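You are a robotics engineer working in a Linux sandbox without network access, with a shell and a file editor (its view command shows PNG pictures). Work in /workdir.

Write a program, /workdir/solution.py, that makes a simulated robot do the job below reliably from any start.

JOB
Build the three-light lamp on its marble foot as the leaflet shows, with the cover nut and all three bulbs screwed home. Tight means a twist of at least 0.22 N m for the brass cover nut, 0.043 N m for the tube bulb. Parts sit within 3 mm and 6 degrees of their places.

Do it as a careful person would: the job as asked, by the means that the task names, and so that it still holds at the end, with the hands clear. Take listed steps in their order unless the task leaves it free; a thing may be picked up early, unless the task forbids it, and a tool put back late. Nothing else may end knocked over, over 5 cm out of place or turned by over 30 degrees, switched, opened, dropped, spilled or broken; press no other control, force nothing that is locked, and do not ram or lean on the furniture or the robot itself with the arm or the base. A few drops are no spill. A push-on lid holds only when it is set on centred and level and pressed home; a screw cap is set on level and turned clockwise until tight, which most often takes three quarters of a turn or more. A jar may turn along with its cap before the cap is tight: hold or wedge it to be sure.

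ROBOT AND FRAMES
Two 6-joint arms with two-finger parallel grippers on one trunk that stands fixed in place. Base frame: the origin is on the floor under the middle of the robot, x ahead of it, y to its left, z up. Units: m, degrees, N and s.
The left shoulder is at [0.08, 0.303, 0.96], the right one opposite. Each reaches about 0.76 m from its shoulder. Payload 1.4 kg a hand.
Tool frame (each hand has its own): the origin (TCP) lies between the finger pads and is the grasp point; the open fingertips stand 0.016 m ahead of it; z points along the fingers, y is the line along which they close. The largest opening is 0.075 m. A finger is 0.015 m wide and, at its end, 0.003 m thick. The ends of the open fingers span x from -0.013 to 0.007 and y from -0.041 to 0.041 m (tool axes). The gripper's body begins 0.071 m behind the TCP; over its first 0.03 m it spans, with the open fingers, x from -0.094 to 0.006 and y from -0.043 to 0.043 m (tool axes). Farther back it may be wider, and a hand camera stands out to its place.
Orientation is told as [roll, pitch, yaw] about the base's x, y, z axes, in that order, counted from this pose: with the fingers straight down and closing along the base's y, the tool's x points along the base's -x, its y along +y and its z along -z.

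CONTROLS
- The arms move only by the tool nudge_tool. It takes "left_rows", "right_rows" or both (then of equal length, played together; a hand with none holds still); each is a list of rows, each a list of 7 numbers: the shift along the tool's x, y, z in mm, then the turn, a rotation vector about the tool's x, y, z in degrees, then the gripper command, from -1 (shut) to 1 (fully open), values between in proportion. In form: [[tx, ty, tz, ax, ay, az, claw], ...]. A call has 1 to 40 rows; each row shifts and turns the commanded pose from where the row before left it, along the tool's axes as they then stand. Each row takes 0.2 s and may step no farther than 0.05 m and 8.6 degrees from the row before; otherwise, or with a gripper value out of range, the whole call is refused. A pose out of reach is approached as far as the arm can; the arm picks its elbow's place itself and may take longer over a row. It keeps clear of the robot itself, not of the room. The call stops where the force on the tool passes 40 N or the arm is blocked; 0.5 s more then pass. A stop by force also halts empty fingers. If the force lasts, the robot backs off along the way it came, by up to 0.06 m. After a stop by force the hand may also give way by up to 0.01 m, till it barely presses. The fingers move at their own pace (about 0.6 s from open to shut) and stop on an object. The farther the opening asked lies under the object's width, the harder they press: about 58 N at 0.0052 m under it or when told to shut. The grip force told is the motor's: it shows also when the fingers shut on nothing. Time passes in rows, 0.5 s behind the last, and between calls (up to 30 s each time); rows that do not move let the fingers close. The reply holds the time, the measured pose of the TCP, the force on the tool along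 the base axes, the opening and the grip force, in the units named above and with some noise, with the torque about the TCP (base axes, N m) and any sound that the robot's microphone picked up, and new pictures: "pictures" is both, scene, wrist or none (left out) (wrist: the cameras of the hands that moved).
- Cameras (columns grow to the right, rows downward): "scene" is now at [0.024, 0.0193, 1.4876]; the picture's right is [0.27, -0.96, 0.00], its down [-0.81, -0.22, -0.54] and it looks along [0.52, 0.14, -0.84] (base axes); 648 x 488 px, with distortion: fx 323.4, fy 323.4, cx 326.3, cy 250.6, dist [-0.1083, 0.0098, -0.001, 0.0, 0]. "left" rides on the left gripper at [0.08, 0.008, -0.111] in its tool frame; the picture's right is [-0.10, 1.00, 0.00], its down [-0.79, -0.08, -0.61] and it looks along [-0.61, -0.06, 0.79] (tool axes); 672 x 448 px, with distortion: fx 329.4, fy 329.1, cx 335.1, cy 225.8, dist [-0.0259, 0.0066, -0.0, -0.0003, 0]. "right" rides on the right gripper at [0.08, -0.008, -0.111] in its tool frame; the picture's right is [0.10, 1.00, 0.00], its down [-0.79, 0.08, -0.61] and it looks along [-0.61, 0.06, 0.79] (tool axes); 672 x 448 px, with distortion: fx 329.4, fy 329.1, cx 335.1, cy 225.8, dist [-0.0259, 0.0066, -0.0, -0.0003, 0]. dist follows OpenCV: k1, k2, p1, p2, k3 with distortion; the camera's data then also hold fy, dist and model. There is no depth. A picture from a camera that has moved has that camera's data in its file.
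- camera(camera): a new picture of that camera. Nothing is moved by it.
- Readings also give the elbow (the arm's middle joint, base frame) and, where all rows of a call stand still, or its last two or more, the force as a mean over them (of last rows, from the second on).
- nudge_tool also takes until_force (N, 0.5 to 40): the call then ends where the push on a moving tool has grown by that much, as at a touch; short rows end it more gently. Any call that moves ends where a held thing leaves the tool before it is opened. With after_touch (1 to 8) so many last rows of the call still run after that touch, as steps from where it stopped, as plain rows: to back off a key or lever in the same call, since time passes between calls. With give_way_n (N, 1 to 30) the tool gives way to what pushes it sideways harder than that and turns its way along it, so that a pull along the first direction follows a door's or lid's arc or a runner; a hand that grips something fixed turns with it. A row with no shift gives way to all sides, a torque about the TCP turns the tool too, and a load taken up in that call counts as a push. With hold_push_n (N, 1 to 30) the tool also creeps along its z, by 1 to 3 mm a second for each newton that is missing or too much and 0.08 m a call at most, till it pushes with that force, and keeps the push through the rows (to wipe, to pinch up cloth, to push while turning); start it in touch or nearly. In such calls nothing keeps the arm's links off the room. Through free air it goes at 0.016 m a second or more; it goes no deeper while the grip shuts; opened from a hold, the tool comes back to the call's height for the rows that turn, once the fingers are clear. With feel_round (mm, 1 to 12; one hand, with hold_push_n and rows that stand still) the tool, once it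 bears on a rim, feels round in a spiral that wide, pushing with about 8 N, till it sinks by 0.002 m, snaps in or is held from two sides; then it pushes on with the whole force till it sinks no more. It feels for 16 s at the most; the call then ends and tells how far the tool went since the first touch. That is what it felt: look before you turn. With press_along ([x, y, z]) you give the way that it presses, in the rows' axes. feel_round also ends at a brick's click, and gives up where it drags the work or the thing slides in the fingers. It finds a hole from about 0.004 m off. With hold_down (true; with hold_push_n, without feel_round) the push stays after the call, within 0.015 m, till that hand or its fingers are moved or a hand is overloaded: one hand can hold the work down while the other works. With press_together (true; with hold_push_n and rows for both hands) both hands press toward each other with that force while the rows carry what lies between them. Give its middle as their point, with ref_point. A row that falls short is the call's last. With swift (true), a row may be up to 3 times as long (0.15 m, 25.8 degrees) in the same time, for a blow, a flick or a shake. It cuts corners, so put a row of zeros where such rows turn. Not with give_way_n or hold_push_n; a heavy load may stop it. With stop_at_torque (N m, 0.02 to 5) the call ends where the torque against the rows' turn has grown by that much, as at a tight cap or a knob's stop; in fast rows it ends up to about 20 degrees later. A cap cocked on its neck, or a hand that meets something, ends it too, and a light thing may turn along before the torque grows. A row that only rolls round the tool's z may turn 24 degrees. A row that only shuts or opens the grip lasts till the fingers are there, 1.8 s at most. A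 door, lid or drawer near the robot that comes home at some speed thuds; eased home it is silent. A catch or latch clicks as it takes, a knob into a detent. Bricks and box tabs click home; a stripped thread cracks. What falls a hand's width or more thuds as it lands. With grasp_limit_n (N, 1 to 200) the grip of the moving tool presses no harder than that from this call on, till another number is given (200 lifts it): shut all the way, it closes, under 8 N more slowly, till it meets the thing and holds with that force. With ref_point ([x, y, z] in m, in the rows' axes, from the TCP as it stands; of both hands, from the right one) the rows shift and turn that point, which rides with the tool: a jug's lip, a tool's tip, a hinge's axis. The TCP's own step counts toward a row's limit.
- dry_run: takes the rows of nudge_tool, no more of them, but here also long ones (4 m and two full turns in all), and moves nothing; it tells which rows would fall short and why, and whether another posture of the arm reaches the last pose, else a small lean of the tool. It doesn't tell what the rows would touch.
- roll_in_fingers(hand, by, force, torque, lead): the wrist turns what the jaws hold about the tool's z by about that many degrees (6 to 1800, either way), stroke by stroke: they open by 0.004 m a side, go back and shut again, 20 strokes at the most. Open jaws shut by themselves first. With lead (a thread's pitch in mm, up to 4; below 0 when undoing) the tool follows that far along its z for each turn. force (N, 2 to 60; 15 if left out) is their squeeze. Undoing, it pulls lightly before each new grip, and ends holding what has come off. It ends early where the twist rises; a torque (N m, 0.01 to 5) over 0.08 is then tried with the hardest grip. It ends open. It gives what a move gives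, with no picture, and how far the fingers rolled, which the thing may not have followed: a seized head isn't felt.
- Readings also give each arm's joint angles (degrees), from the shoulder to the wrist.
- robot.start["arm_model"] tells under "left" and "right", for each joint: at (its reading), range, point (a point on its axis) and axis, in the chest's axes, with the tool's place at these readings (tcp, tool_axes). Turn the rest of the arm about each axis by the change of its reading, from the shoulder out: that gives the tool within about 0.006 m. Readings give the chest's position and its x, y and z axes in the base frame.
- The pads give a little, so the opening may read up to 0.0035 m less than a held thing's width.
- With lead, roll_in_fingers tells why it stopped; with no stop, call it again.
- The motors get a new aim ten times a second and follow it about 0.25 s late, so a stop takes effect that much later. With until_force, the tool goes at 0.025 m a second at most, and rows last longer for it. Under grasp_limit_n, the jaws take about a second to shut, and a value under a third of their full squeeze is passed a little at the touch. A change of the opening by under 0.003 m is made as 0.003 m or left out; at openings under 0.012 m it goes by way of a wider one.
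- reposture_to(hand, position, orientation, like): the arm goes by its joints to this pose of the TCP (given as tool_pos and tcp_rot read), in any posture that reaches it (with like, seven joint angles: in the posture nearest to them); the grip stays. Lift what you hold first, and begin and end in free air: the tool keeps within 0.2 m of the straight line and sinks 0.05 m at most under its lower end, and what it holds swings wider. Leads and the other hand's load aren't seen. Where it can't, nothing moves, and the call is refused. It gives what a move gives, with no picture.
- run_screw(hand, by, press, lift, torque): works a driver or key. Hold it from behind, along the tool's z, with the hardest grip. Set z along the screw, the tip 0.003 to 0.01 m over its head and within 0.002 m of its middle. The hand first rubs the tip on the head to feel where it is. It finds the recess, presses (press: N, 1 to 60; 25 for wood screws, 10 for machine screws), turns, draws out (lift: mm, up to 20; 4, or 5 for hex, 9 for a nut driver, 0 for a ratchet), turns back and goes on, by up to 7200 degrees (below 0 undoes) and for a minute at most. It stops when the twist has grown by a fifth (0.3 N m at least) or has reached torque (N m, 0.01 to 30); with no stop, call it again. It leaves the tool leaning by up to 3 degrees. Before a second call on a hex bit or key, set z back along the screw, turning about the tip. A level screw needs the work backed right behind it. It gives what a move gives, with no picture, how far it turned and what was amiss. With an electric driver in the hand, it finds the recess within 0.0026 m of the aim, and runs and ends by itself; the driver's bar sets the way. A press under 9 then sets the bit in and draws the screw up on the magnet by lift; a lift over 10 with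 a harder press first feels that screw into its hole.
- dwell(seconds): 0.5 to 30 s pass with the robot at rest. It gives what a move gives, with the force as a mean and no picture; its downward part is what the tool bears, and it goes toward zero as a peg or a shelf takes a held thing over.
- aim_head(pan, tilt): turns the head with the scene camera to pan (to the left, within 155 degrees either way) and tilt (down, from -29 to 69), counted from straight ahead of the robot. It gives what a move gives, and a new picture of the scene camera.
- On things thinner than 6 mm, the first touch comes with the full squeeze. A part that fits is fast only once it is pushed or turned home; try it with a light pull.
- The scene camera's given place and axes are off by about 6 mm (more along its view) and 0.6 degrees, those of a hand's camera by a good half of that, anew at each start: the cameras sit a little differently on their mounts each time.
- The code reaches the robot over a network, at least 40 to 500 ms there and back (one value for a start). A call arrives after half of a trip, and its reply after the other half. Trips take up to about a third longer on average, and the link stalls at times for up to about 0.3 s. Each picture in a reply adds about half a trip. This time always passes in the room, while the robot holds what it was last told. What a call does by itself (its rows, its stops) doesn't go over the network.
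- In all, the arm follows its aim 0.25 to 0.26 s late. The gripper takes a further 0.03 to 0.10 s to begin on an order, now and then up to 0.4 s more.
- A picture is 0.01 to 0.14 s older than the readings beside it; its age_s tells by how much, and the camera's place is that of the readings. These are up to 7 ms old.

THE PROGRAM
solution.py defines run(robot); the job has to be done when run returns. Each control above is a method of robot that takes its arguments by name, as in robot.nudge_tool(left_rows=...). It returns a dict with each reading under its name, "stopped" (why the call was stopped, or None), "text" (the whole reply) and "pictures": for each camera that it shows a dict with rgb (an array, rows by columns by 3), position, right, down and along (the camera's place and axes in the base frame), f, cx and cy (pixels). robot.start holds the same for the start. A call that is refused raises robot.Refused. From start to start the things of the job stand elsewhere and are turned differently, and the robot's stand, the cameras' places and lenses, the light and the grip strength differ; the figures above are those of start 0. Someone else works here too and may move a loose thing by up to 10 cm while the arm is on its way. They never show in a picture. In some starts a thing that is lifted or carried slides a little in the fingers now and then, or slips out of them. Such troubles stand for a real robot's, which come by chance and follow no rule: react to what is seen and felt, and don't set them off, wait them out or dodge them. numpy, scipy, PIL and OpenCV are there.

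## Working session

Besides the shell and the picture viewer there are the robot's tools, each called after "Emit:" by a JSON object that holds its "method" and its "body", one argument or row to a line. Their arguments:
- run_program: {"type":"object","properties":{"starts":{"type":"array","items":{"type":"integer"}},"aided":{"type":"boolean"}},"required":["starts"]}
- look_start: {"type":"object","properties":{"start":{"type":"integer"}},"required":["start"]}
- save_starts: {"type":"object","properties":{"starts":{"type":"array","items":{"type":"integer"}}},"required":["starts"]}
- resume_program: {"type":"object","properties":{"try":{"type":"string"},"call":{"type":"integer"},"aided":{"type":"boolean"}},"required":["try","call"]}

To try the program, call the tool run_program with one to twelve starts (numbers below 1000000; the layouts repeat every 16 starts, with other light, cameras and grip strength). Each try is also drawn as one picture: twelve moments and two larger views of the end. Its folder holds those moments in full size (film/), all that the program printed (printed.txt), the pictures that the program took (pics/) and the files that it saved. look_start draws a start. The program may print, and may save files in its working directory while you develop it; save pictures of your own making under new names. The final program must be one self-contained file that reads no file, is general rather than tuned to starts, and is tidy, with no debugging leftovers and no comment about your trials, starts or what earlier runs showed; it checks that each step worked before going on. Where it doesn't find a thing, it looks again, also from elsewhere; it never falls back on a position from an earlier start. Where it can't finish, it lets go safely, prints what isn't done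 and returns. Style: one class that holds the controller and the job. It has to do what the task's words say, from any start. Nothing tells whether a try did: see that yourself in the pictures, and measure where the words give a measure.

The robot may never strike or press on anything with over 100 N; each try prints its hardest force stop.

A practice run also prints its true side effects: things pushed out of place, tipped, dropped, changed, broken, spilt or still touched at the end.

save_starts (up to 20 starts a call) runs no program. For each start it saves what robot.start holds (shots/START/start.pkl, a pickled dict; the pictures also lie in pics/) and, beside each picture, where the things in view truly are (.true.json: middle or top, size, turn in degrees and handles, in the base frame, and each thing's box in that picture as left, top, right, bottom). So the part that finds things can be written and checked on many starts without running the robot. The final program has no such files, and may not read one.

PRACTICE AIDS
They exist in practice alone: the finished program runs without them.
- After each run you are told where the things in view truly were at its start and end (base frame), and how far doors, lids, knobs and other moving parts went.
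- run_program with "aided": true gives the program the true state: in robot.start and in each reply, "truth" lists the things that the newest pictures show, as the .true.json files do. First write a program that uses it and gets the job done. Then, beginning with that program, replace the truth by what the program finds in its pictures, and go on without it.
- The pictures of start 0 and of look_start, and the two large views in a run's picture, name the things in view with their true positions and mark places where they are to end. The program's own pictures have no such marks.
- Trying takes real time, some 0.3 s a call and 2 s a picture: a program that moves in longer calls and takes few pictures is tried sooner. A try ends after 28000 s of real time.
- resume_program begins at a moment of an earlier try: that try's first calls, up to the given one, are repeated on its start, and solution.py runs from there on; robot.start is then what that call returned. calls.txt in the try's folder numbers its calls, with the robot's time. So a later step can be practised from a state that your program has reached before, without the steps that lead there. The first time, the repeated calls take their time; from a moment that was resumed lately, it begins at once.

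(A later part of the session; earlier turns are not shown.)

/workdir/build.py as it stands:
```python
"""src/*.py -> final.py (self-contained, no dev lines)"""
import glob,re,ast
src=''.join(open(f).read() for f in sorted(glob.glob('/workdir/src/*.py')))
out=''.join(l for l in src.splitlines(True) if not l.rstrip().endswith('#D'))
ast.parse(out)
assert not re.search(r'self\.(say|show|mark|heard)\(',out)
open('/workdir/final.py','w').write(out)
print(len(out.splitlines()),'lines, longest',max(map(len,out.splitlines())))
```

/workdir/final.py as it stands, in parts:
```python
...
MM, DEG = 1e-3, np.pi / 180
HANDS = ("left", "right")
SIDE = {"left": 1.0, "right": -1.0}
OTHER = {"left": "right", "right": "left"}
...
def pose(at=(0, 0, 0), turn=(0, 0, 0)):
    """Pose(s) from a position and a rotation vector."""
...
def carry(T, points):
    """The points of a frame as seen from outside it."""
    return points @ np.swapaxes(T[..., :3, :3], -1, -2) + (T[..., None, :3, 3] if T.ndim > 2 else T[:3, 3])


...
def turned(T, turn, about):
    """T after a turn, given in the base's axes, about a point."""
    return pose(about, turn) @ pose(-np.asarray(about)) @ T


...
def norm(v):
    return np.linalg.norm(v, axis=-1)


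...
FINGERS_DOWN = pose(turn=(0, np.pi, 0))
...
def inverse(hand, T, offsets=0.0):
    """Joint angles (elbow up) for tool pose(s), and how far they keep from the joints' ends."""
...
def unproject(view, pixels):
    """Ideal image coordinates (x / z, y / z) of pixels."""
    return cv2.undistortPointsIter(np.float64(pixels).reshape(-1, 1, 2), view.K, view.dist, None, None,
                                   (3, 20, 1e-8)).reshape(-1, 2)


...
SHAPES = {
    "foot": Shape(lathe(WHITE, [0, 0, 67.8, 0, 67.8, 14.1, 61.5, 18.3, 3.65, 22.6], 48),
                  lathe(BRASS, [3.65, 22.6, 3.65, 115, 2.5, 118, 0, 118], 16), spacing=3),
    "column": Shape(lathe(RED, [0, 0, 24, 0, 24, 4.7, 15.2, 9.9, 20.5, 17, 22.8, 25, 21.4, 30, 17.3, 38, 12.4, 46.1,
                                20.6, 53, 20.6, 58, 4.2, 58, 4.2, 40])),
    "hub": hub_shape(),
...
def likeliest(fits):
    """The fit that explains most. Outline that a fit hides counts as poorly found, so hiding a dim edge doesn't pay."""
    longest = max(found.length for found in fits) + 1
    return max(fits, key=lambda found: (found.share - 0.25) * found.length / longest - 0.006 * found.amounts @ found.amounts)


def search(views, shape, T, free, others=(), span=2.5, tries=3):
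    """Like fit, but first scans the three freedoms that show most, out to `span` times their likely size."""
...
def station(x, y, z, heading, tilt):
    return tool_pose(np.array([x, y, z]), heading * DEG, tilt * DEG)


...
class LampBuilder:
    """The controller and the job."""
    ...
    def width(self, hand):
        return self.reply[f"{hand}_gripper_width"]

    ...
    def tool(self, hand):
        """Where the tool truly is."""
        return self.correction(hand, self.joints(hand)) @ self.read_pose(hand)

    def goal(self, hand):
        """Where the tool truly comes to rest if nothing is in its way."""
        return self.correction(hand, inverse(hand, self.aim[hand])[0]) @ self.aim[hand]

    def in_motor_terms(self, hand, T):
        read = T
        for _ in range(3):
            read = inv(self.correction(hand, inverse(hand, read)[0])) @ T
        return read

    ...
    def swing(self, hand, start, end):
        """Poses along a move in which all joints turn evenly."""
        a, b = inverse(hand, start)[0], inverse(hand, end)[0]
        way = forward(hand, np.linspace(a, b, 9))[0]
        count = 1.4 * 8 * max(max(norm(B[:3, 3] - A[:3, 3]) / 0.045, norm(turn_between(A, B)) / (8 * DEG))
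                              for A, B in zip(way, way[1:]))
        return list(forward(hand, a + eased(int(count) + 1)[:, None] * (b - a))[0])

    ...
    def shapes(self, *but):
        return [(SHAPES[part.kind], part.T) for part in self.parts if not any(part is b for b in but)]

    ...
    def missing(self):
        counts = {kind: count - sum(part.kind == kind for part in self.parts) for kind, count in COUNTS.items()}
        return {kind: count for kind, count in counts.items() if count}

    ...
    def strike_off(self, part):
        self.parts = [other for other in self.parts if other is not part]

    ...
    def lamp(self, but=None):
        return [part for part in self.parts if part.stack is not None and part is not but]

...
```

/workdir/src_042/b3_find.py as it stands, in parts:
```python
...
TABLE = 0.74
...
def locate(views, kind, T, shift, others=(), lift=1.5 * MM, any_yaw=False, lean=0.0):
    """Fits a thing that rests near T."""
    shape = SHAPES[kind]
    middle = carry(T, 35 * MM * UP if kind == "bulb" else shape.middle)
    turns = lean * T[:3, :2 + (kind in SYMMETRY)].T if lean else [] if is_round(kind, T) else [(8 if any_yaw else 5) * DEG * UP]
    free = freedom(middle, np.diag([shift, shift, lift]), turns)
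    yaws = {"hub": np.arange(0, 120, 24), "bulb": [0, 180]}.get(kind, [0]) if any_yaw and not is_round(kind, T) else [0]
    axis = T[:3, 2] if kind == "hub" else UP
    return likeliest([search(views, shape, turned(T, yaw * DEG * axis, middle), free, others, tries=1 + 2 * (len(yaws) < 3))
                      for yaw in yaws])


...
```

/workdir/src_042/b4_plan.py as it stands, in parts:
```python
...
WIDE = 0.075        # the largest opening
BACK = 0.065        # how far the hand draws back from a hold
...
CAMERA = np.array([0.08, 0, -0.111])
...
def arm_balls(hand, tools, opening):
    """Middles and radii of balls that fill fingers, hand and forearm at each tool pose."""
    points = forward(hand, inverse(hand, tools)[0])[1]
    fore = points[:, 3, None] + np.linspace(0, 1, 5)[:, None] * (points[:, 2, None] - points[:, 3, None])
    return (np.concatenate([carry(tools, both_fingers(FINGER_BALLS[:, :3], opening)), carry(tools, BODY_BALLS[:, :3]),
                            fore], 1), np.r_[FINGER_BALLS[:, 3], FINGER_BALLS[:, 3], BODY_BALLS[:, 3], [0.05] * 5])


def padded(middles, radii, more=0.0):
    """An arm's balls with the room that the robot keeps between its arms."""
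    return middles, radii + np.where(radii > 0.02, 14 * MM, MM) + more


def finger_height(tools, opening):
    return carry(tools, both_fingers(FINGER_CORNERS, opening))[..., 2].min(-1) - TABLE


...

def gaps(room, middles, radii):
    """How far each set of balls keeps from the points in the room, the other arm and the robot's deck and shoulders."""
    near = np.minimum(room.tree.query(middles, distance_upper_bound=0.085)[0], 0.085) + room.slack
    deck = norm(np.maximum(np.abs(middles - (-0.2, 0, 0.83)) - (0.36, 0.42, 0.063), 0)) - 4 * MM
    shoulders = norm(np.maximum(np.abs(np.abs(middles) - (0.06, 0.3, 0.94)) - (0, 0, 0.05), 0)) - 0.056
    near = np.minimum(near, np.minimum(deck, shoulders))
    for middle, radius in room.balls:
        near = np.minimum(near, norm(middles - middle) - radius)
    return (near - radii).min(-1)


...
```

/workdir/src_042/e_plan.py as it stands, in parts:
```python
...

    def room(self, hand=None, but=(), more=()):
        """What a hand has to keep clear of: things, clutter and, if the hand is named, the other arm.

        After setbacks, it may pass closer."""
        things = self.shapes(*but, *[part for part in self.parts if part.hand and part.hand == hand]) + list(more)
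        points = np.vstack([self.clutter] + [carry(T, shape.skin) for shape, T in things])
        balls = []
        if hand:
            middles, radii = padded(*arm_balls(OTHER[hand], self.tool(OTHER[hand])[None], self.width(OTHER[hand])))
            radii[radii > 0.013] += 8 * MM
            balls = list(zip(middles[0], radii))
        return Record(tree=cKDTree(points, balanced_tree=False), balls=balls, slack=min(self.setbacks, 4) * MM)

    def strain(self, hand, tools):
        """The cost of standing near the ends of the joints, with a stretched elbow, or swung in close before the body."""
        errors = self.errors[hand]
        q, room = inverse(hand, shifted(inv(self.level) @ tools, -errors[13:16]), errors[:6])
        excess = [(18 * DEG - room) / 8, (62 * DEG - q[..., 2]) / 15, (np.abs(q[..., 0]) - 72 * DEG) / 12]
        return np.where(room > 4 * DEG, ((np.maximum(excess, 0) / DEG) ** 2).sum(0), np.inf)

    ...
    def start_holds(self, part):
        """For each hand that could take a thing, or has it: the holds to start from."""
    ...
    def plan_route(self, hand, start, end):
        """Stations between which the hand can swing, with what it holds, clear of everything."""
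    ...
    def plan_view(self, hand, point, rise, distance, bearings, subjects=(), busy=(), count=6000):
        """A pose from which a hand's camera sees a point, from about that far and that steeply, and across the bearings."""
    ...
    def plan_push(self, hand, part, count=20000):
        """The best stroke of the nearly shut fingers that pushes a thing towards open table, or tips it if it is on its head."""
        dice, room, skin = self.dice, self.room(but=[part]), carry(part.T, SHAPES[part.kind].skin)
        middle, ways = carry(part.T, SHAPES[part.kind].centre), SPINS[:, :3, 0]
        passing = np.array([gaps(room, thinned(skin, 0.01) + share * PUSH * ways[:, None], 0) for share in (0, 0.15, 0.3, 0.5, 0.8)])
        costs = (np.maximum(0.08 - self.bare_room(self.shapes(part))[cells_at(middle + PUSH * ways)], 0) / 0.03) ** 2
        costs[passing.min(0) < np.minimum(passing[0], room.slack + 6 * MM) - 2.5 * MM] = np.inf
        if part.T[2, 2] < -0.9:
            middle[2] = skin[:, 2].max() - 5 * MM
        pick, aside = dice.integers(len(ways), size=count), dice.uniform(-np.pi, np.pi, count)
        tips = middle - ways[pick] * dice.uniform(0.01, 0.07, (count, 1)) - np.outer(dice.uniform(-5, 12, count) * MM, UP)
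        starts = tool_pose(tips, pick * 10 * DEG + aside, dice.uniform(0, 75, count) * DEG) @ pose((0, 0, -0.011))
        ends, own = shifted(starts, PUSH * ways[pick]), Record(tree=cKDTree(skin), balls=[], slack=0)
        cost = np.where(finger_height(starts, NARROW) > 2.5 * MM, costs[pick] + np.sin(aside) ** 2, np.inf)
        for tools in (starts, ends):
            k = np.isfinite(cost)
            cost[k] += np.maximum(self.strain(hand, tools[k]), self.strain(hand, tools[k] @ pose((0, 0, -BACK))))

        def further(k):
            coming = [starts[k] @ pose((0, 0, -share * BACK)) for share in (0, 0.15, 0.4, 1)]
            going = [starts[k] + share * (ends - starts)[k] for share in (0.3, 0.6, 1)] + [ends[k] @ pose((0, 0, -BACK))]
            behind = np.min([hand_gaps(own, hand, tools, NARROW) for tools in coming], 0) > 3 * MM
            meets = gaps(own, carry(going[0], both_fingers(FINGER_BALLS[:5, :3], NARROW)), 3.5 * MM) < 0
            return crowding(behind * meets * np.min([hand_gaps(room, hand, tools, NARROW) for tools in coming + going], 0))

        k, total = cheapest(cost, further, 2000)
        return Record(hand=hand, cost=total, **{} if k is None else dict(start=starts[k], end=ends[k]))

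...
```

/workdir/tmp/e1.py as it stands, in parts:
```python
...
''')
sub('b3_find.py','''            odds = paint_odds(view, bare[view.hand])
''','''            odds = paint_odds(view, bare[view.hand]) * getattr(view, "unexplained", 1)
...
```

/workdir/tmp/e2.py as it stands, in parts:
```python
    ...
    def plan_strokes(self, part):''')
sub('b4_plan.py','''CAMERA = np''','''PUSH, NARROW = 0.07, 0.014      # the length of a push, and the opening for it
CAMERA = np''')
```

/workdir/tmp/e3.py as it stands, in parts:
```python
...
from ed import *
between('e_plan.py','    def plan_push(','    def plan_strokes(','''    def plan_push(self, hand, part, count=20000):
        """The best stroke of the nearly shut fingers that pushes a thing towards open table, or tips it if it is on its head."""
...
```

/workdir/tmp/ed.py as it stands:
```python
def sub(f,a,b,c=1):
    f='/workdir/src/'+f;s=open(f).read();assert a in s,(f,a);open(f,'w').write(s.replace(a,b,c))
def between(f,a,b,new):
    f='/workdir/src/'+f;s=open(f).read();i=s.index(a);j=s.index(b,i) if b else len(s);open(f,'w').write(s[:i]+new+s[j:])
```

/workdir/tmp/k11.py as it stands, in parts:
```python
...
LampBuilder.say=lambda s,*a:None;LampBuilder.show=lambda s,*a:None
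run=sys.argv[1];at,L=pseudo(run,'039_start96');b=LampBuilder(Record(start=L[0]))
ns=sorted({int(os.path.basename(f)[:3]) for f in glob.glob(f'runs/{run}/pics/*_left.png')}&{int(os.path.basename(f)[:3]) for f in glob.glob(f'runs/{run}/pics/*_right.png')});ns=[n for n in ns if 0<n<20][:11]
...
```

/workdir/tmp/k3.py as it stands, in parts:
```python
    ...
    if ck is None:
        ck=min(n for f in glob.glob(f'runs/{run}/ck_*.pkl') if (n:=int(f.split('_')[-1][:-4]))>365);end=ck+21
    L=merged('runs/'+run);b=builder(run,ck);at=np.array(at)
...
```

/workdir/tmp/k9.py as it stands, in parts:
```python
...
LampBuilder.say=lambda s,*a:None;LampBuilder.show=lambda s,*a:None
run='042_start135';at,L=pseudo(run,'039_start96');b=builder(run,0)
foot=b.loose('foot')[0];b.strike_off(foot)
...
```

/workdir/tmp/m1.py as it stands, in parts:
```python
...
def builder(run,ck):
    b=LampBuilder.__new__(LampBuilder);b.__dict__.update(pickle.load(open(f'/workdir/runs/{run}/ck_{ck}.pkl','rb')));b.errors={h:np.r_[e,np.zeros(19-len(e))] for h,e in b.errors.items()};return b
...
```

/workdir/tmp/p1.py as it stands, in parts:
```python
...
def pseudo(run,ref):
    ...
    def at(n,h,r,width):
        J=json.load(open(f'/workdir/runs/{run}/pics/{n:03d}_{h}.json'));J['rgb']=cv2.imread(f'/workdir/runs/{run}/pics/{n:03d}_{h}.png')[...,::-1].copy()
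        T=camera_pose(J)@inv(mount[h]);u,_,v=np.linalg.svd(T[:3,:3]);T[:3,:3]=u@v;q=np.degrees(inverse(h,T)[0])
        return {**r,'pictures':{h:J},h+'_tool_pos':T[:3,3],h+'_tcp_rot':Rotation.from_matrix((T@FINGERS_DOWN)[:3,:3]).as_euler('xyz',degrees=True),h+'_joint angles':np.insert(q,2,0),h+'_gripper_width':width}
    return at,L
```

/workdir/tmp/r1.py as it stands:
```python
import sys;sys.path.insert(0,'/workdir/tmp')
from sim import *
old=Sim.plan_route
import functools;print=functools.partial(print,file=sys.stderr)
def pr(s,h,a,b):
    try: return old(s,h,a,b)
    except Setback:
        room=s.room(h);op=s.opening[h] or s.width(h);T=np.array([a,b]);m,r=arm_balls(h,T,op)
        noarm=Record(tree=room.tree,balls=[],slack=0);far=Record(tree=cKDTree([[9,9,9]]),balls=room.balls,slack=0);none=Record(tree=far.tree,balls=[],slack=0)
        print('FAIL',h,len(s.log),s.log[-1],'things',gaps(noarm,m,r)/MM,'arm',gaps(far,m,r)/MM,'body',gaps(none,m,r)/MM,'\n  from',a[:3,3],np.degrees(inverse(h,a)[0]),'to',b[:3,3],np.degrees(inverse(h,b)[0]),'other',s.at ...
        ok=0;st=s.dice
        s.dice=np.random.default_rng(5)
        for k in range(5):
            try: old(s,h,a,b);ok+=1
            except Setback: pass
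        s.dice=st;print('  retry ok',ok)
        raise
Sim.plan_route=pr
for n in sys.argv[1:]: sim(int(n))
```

View /workdir/tmp/b.png

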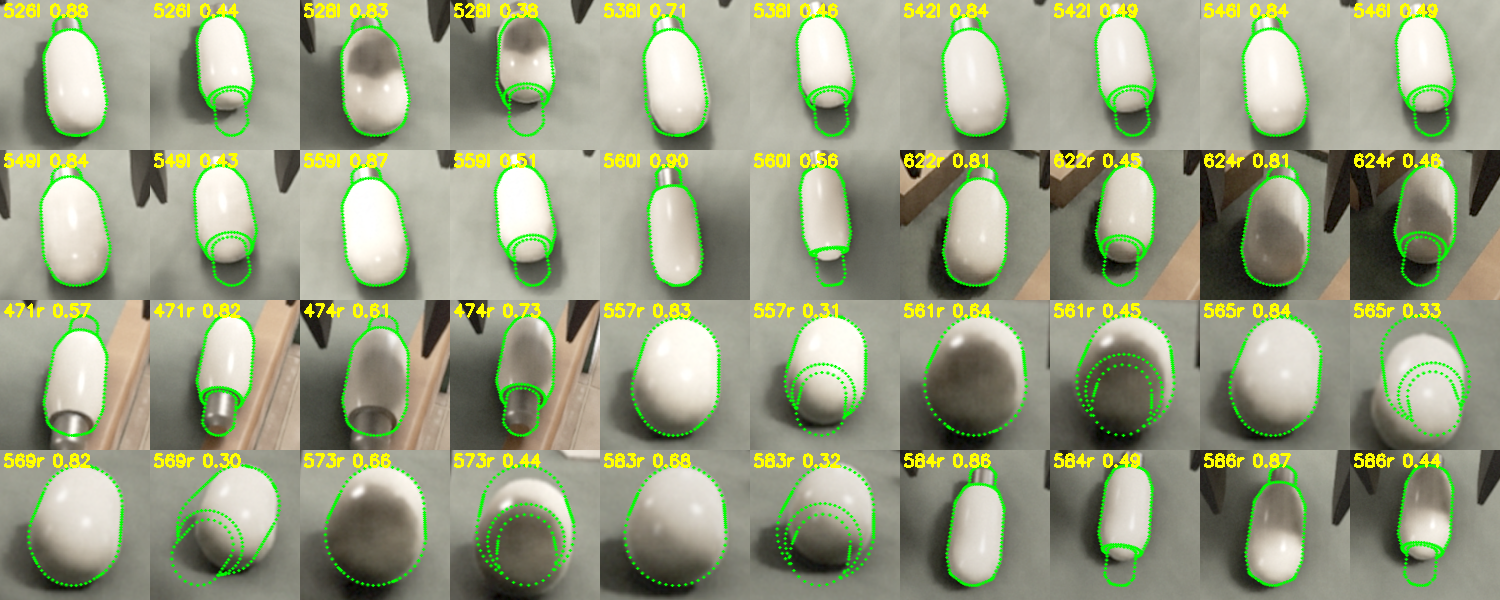

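```bash
cd /workdir && cat > tmp/e4.py <<'EOF'
import sys;sys.path.insert(0,'/workdir/tmp')
from ed import *
sub('b3_find.py','''    return likeliest([search(views, shape, turned(T, yaw * DEG * axis, middle), free, others, tries=1 + 2 * (len(yaws) < 3))
                      for yaw in yaws])
''','''    fits = [search(views, shape, turned(T, yaw * DEG * axis, middle), free, others, tries=1 + 2 * (len(yaws) < 3)) for yaw in yaws]
    # a bulb shows more outline when its cap faces the camera, so the length found doesn't tell its ends apart
    return max(fits, key=lambda found: found.share) if kind == "bulb" else likeliest(fits)
''')
between('e_plan.py','    def room(self','    def strain(','''    def unseen_top(self):
        """How high the things may reach whose places aren't known."""
        tops = [TABLE + SHAPES[kind].corners[:, 2].max() for kind in self.missing()]
        tops += [carry(part.T, SHAPES[part.kind].corners)[:, 2].max() for part in self.lamp() if "foot" in self.missing()]
        return max(tops, default=0) + 0.015

    def room(self, hand=None, but=(), more=()):
        """What a hand has to keep clear of: things, clutter and, if the hand is named, the other arm and what is missing.

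        After setbacks, it may pass closer."""
        things = self.shapes(*but, *[part for part in self.parts if part.hand and part.hand == hand]) + list(more)
        room = room_round(np.vstack([self.clutter] + [carry(T, shape.skin) for shape, T in things]), min(self.setbacks, 4) * MM)
        if hand:
            middles, radii = padded(*arm_balls(OTHER[hand], self.tool(OTHER[hand])[None], self.width(OTHER[hand])))
            radii[radii > 0.013] += 8 * MM
            room.balls, room.floor = list(zip(middles[0], radii)), self.unseen_top()
        return room

''')
sub('e_plan.py','Record(tree=cKDTree(skin), balls=[], slack=0)','room_round(skin)')
between('b4_plan.py','def gaps(room','    deck = ','''def room_round(points, slack=0.0):
    return Record(tree=cKDTree(points, balanced_tree=False), slack=slack, balls=[], floor=0.0)


def gaps(room, middles, radii):
    """How far each set of balls keeps from the room's points, balls and floor, and from the robot's deck and shoulders."""
    near = np.minimum(room.tree.query(middles, distance_upper_bound=0.085)[0], 0.085) + room.slack
''')
sub('b4_plan.py','''    near = np.minimum(near, np.minimum(deck, shoulders))
''','''    near = np.min([near, deck, shoulders, middles[..., 2] - room.floor], 0)
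''')
EOF
python tmp/e4.py && cat > tmp/k12.py <<'EOF'
"""planning-only seeks with something missing"""
import sys;sys.path.insert(0,'/workdir/tmp')
from p1 import *
LampBuilder.say=lambda s,*a:None;LampBuilder.show=lambda s,*a:None
def put(b,h,T):
    R=b.in_motor_terms(h,T);b.aim[h]=R;b.reply={**b.reply,h+'_tool_pos':R[:3,3],h+'_tcp_rot':Rotation.from_matrix((R@FINGERS_DOWN)[:3,:3]).as_euler('xyz',degrees=True),h+'_joint angles':np.insert(np.degrees(inverse(h,R)[0]),2,0),h+'_gripper_width':WIDE}
def go(b,h,T):
    P=[b.goal(h)]
    for S in b.plan_route(h,P[0],T): P+=b.swing(h,P[-1],S)
    put(b,h,T);return finger_height(np.array(P),WIDE).min()*1000
def cks(run): return sorted(int(f.split('_')[-1][:-4]) for f in glob.glob(f'runs/{run}/ck_*.pkl'))
for run,ck,kind in (('042_start135',0,'foot'),('039_start96',cks('039_start96')[8],'arm'),('039_start98',cks('039_start98')[-4],'shade'),('039_start102',cks('039_start102')[-3],'foot')):
    b=builder(run,ck);b.setbacks=1;t=time.time()
    for h in HANDS: put(b,h,station(.25,.35*SIDE[h],.98,0,10));b.opening[h]=WIDE
    p=next(p for p in b.parts[::-1] if p.kind==kind and (p.stack is None or kind=='foot'));out=[]
    if p.stack is None:
        st=b.start_holds(p);h=min(st,key=lambda h:st[h].costs.min());put(b,h,p.T@st[h].T[st[h].costs.argmin()]@pose((0,0,-BACK)));b.strike_off(p);out.append(('park',round(go(b,h,station(.25,.35*SIDE[h],.98,0,10)))))
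    else: b.strike_off(p)
    for pt,looks in [(np.r_[p.T[:2,3],TABLE],3)]+[(np.array([x,y,TABLE]),1) for y in np.arange(-.4,.8,.16) for x in (.28,.46)]:
        B=[]
        for _ in range(looks):
            pl={h:b.plan_view(h,pt,45*DEG,.27,B) for h in HANDS};h=min(pl,key=lambda h:pl[h].cost+4*(pt[1]*SIDE[h]<0))
            if not np.isfinite(pl[h].cost): out.append('inf');continue
            B.append(pl[h].bearing)
            try: out.append((h[0],round(pl[h].cost,1),round(norm(carry(pl[h].T,CAMERA)-pt)*100),round(go(b,h,pl[h].T))))
            except Setback: out.append('noway')
    print(run,ck,kind,'floor',round((b.unseen_top()-TABLE)*1000),round(time.time()-t),'s',str(out).replace('np.float64','').replace("'",''))
EOF
(python tmp/k12.py > tmp/o1 2>&1 & python tmp/d4.py 0 > tmp/o2 2>&1 &) ; sleep 150; cat tmp/o1; cat tmp/d4.py | head -30
```

```text
042_start135 0 foot floor 133 12 s [(park, 109), (l, (0.7), 32, 158), (l, (0.7), 32, 158), (l, (5.9), 33, 160), (r, (1.0), 32, 156), (r, (0.7), 31, 155), (r, (1.0), 32, 155), (r, (3.5), 32, 156), (r, (3.7), 31, 154), (r, (6.2), 33, 154), (l, (0.6), 31, 157), (l, (0.6), 32, 157), (l, (0.8), 33, 157), (l, (3.5), 33, 163), (l, (0.6), 32, 158), (l, (0.7), 31, 156), (l, (2.2), 33, 156), (l, (2.6), 32, 157), (l, (0.9), 32, 157), (l, (1.2), 35, 161)]
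039_start96 105 arm floor 95 13 s [(park, 106), (r, (0.0), 28, 118), (r, (0.2), 29, 118), (r, (5.7), 29, 123), (r, (0.1), 29, 124), (r, (0.0), 28, 119), (r, (0.1), 28, 119), (r, (0.0), 27, 120), (r, (0.1), 29, 120), (r, (0.1), 28, 122), (l, (0.0), 28, 121), (l, (1.8), 29, 121), (l, (0.1), 28, 126), (l, (0.0), 27, 119), (l, (0.1), 28, 118), (l, (0.1), 28, 118), (l, (0.3), 31, 121), (l, (5.8), 28, 130), (l, (0.0), 27, 119), (l, (0.0), 27, 119)]
039_start98 659 shade floor 85 8 s [(park, 104), (l, (0.0), 28, 115), (l, (1.6), 28, 115), (l, (4.3), 29, 118), (r, (0.0), 27, 109), (r, (0.0), 27, 109), (r, (0.0), 27, 109), (r, (0.0), 28, 109), (r, (0.1), 27, 114), (r, (0.0), 27, 111), (l, (0.1), 27, 111), (l, (0.1), 28, 111), (l, (0.1), 28, 113), (l, (0.0), 27, 109), (l, (0.0), 27, 109), (l, (0.0), 27, 109), (l, (0.0), 27, 112), (l, (0.0), 27, 112), (l, (0.0), 27, 116), (l, (0.1), 29, 113)]
039_start102 657 foot floor 238 20 s [(r, (15.0), 48, 224), (r, (18.6), 47, 253), (l, (17.3), 49, 224), (r, (8.3), 43, 253), (r, (6.3), 44, 261), (r, (8.7), 42, 261), (r, (6.2), 44, 260), (r, (6.7), 43, 260), (r, (6.5), 44, 260), (l, (6.2), 42, 257), (l, (6.4), 44, 261), (l, (8.3), 42, 260), (l, (5.9), 43, 260), (l, (7.6), 43, 260), (l, (5.9), 43, 261), (l, (6.4), 44, 260), (l, (6.3), 44, 259), (l, (6.3), 44, 259), (l, (7.2), 44, 258)]
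"""block detection over all logged surveys"""
import sys;sys.path.insert(0,'/workdir')
from dv import *
import os
runs=[SURV[k] for k in range(16)]+[r[9:] for r in sorted(glob.glob('/workdir/runs/03[457]_*'))]
for run in (runs[int(sys.argv[1])::2] if sys.argv[1] in '01' else ['runs/'+a for a in sys.argv[1:]]):
    b,V,X=surveyed(0,run);t=time.time();sh=[];G=[]
    def say(*a):
        if a[0]=='refit': sh.append((round(a[2],2),a[1]))
        if a[0]=='found': G.append(([round(float(g.merit),2) for g in find_things.guesses if g.kind=='block'][:4],a[2]))
    b.say=say;b.map_table(V)
    print(run[5:],b.missing(),G,[s for s in sh if s[1]=='block'],min(sh[-20:]),flush=True)
```

```bash
cd /workdir && timeout 570 python tmp/d4.py 1 > tmp/o3 2>&1; cat tmp/o2 tmp/o3 | awk '{print $1,$2,$(NF-1),$NF}' | column -c 180
```

```text
bash: column: command not found
```

```bash
cd /workdir && cat tmp/o2 tmp/o3 | awk '{printf "%s %s %s%s | ", $1,$2,$(NF-1),$NF}'; echo; wc -l tmp/o2 tmp/o3; pgrep -f d4.py; (timeout 500 python tmp/r1.py 10 12 > tmp/o4 2>&1 & timeout 500 python tmp/r1.py 13 15 > tmp/o5 2>&1; wait); tail -n 4 tmp/o4 tmp/o5 | cut -c1-200; python build.py; python -m pyflakes final.py 2>&1 | head
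```

```text
009_start0 {} (0.69,'hub') | 010_start2 {} (0.68,'arm') | 012_start4 {} (0.66,'bulb') | 010_start6 {} (0.62,'arm') | 012_start8 {} (0.4,'bulb') | 012_start10 {} (0.62,'sleeve') | 012_start12 {} (0.66,'bulb') | 010_start14 {} (0.69,'hub') | 034_start25 {} (0.63,'arm') | 034_start28 {} (0.66,'bulb') | 034_start30 {} (0.68,'hub') | 034_start32 {} (0.65,'hub') | 035_start33 {} (0.66,'hub') | 035_start35 {} (0.67,'arm') | 035_start37 {} (0.67,'arm') | 035_start40 {} (0.63,'sleeve') | 012_start1 {} (0.65,'shade') | 012_start3 {} (0.68,'arm') | 012_start5 {} (0.7,'hub') | 010_start7 {} (0.61,'sleeve') | 012_start9 {} (0.49,'arm') | 010_start11 {} (0.57,'arm') | 012_start13 {} (0.63,'bulb') | 012_start15 {} (0.67,'bulb') | 034_start26 {} (0.62,'sleeve') | 034_start29 {'hub': (0.62,'bulb') | 034_start31 {} (0.58,'sleeve') | 
  16 tmp/o2
  11 tmp/o3
  27 total
14729
==> tmp/o4 <==
10 LEFT 0 120 site 0.34 0.00 60 hub:tL5 foot:tL0 column:dR0 hub:dL0 arm:dL0 arm:dR0 arm:dR0 nut:dR0 [R16] cup:dL0 cup:dL0 cup:dL0 sleeve:dL0 sleeve:dL0 sleeve:dL1 bulb:aR6 bulb:dL0 [L11] bulb:tR9 bulb
12 LEFT 0 86 site 0.36 -0.01 0 cup:tL5 foot:tL0 column:dR0 hub:dR0 arm:dR0 arm:tR8 arm:dL0 arm:dR0 nut:dR0 [R16] cup:dL0 cup:dL0 cup:dL0 sleeve:dL0 sleeve:dL0 sleeve:dL0 bulb:aR7 bulb:dL0 [R10] bulb:a

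==> tmp/o5 <==
13 LEFT 0 111 site 0.36 0.04 110 foot:tL0 column:dR0 hub:dR0 arm:dR0 arm:dL3 arm:dR0 nut:dR0 [L16] cup:dL0 cup:dL0 cup:dR0 sleeve:dL0 sleeve:dL0 sleeve:dL0 bulb:aR8 bulb:dL0 [L11] bulb:tR9 bulb:aR6 bu
15 LEFT 0 74 site 0.36 -0.01 0 cup:tR5 foot:tL0 column:dR1 hub:dR0 arm:dR0 arm:dL2 arm:dR0 nut:dL0 [R16] cup:dR0 cup:dL0 cup:dL0 sleeve:dL0 sleeve:dL0 sleeve:dL0 bulb:aR8 bulb:dL0 [R11] bulb:aR7 bulb:
2219 lines, longest 138
python3.13: No module named pyflakes
```

```bash
cd /workdir && ps aux | grep -E "d4.py|r1.py" | head; ls; diff tmp/solution_042.py final.py
```

```text
agent    14813  0.0  0.0   4324  2660 ?        S    16:36   0:00 grep -E d4.py|r1.py
__pycache__
build.py
devlib.py
devrun.py
dims.py
dv.py
errfit.py
final.py
fits.py
kin.py
kin0.py
lg
mont.py
old
pics
rect.py
runs
sfm.py
shots
sol_dev.py
solution.py
src
src_029
src_034
src_036
src_038
src_039
src_040
src_042
start0
t_ba.py
tmp
zoom.py
797,798c797,799
<     return likeliest([search(views, shape, turned(T, yaw * DEG * axis, middle), free, others, tries=1 + 2 * (len(yaws) < 3))
<                       for yaw in yaws])
---
>     fits = [search(views, shape, turned(T, yaw * DEG * axis, middle), free, others, tries=1 + 2 * (len(yaws) < 3)) for yaw in yaws]
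>     # a bulb shows more outline when its cap faces the camera, so the length found doesn't tell its ends apart
>     return max(fits, key=lambda found: found.share) if kind == "bulb" else likeliest(fits)
977a979,982
> def room_round(points, slack=0.0):
>     return Record(tree=cKDTree(points, balanced_tree=False), slack=slack, balls=[], floor=0.0)
> 
> 
979c984
<     """How far each set of balls keeps from the points in the room, the other arm and the robot's deck and shoulders."""
---
>     """How far each set of balls keeps from the room's points, balls and floor, and from the robot's deck and shoulders."""
983c988
<     near = np.minimum(near, np.minimum(deck, shoulders))
---
>     near = np.min([near, deck, shoulders, middles[..., 2] - room.floor], 0)
1324a1330,1335
>     def unseen_top(self):
>         """How high the things may reach whose places aren't known."""
>         tops = [TABLE + SHAPES[kind].corners[:, 2].max() for kind in self.missing()]
>         tops += [carry(part.T, SHAPES[part.kind].corners)[:, 2].max() for part in self.lamp() if "foot" in self.missing()]
>         return max(tops, default=0) + 0.015
> 
1326c1337
<         """What a hand has to keep clear of: things, clutter and, if the hand is named, the other arm.
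---
>         """What a hand has to keep clear of: things, clutter and, if the hand is named, the other arm and what is missing.
1330,1331c1341
<         points = np.vstack([self.clutter] + [carry(T, shape.skin) for shape, T in things])
<         balls = []
---
>         room = room_round(np.vstack([self.clutter] + [carry(T, shape.skin) for shape, T in things]), min(self.setbacks, 4) * MM)
1335,1336c1345,1346
<             balls = list(zip(middles[0], radii))
<         return Record(tree=cKDTree(points, balanced_tree=False), balls=balls, slack=min(self.setbacks, 4) * MM)
---
>             room.balls, room.floor = list(zip(middles[0], radii)), self.unseen_top()
>         return room
1634c1644
<         ends, own = shifted(starts, PUSH * ways[pick]), Record(tree=cKDTree(skin), balls=[], slack=0)
---
>         ends, own = shifted(starts, PUSH * ways[pick]), room_round(skin)
```

```bash
cd /workdir && python build.py && cp final.py solution.py && rm -rf src_043 && cp -r src src_043 && cp final.py tmp/solution_043.py && python -c "import ast;ast.parse(open('solution.py').read())" && python -m pyflakes solution.py 2>&1 | head; wc -l solution.py; grep -n "open(\|pickle\|#D\|imwrite\|\.save(" solution.py | head; df -h /workdir | tail -1; free -g
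```

```text
2219 lines, longest 138
python3.13: No module named pyflakes
2219 solution.py
/dev/vda        252G   18G   64G  22% /
               total        used        free      shared  buff/cache   available
Mem:               3           0           3           0           0           3
Swap:              0           0           0
```

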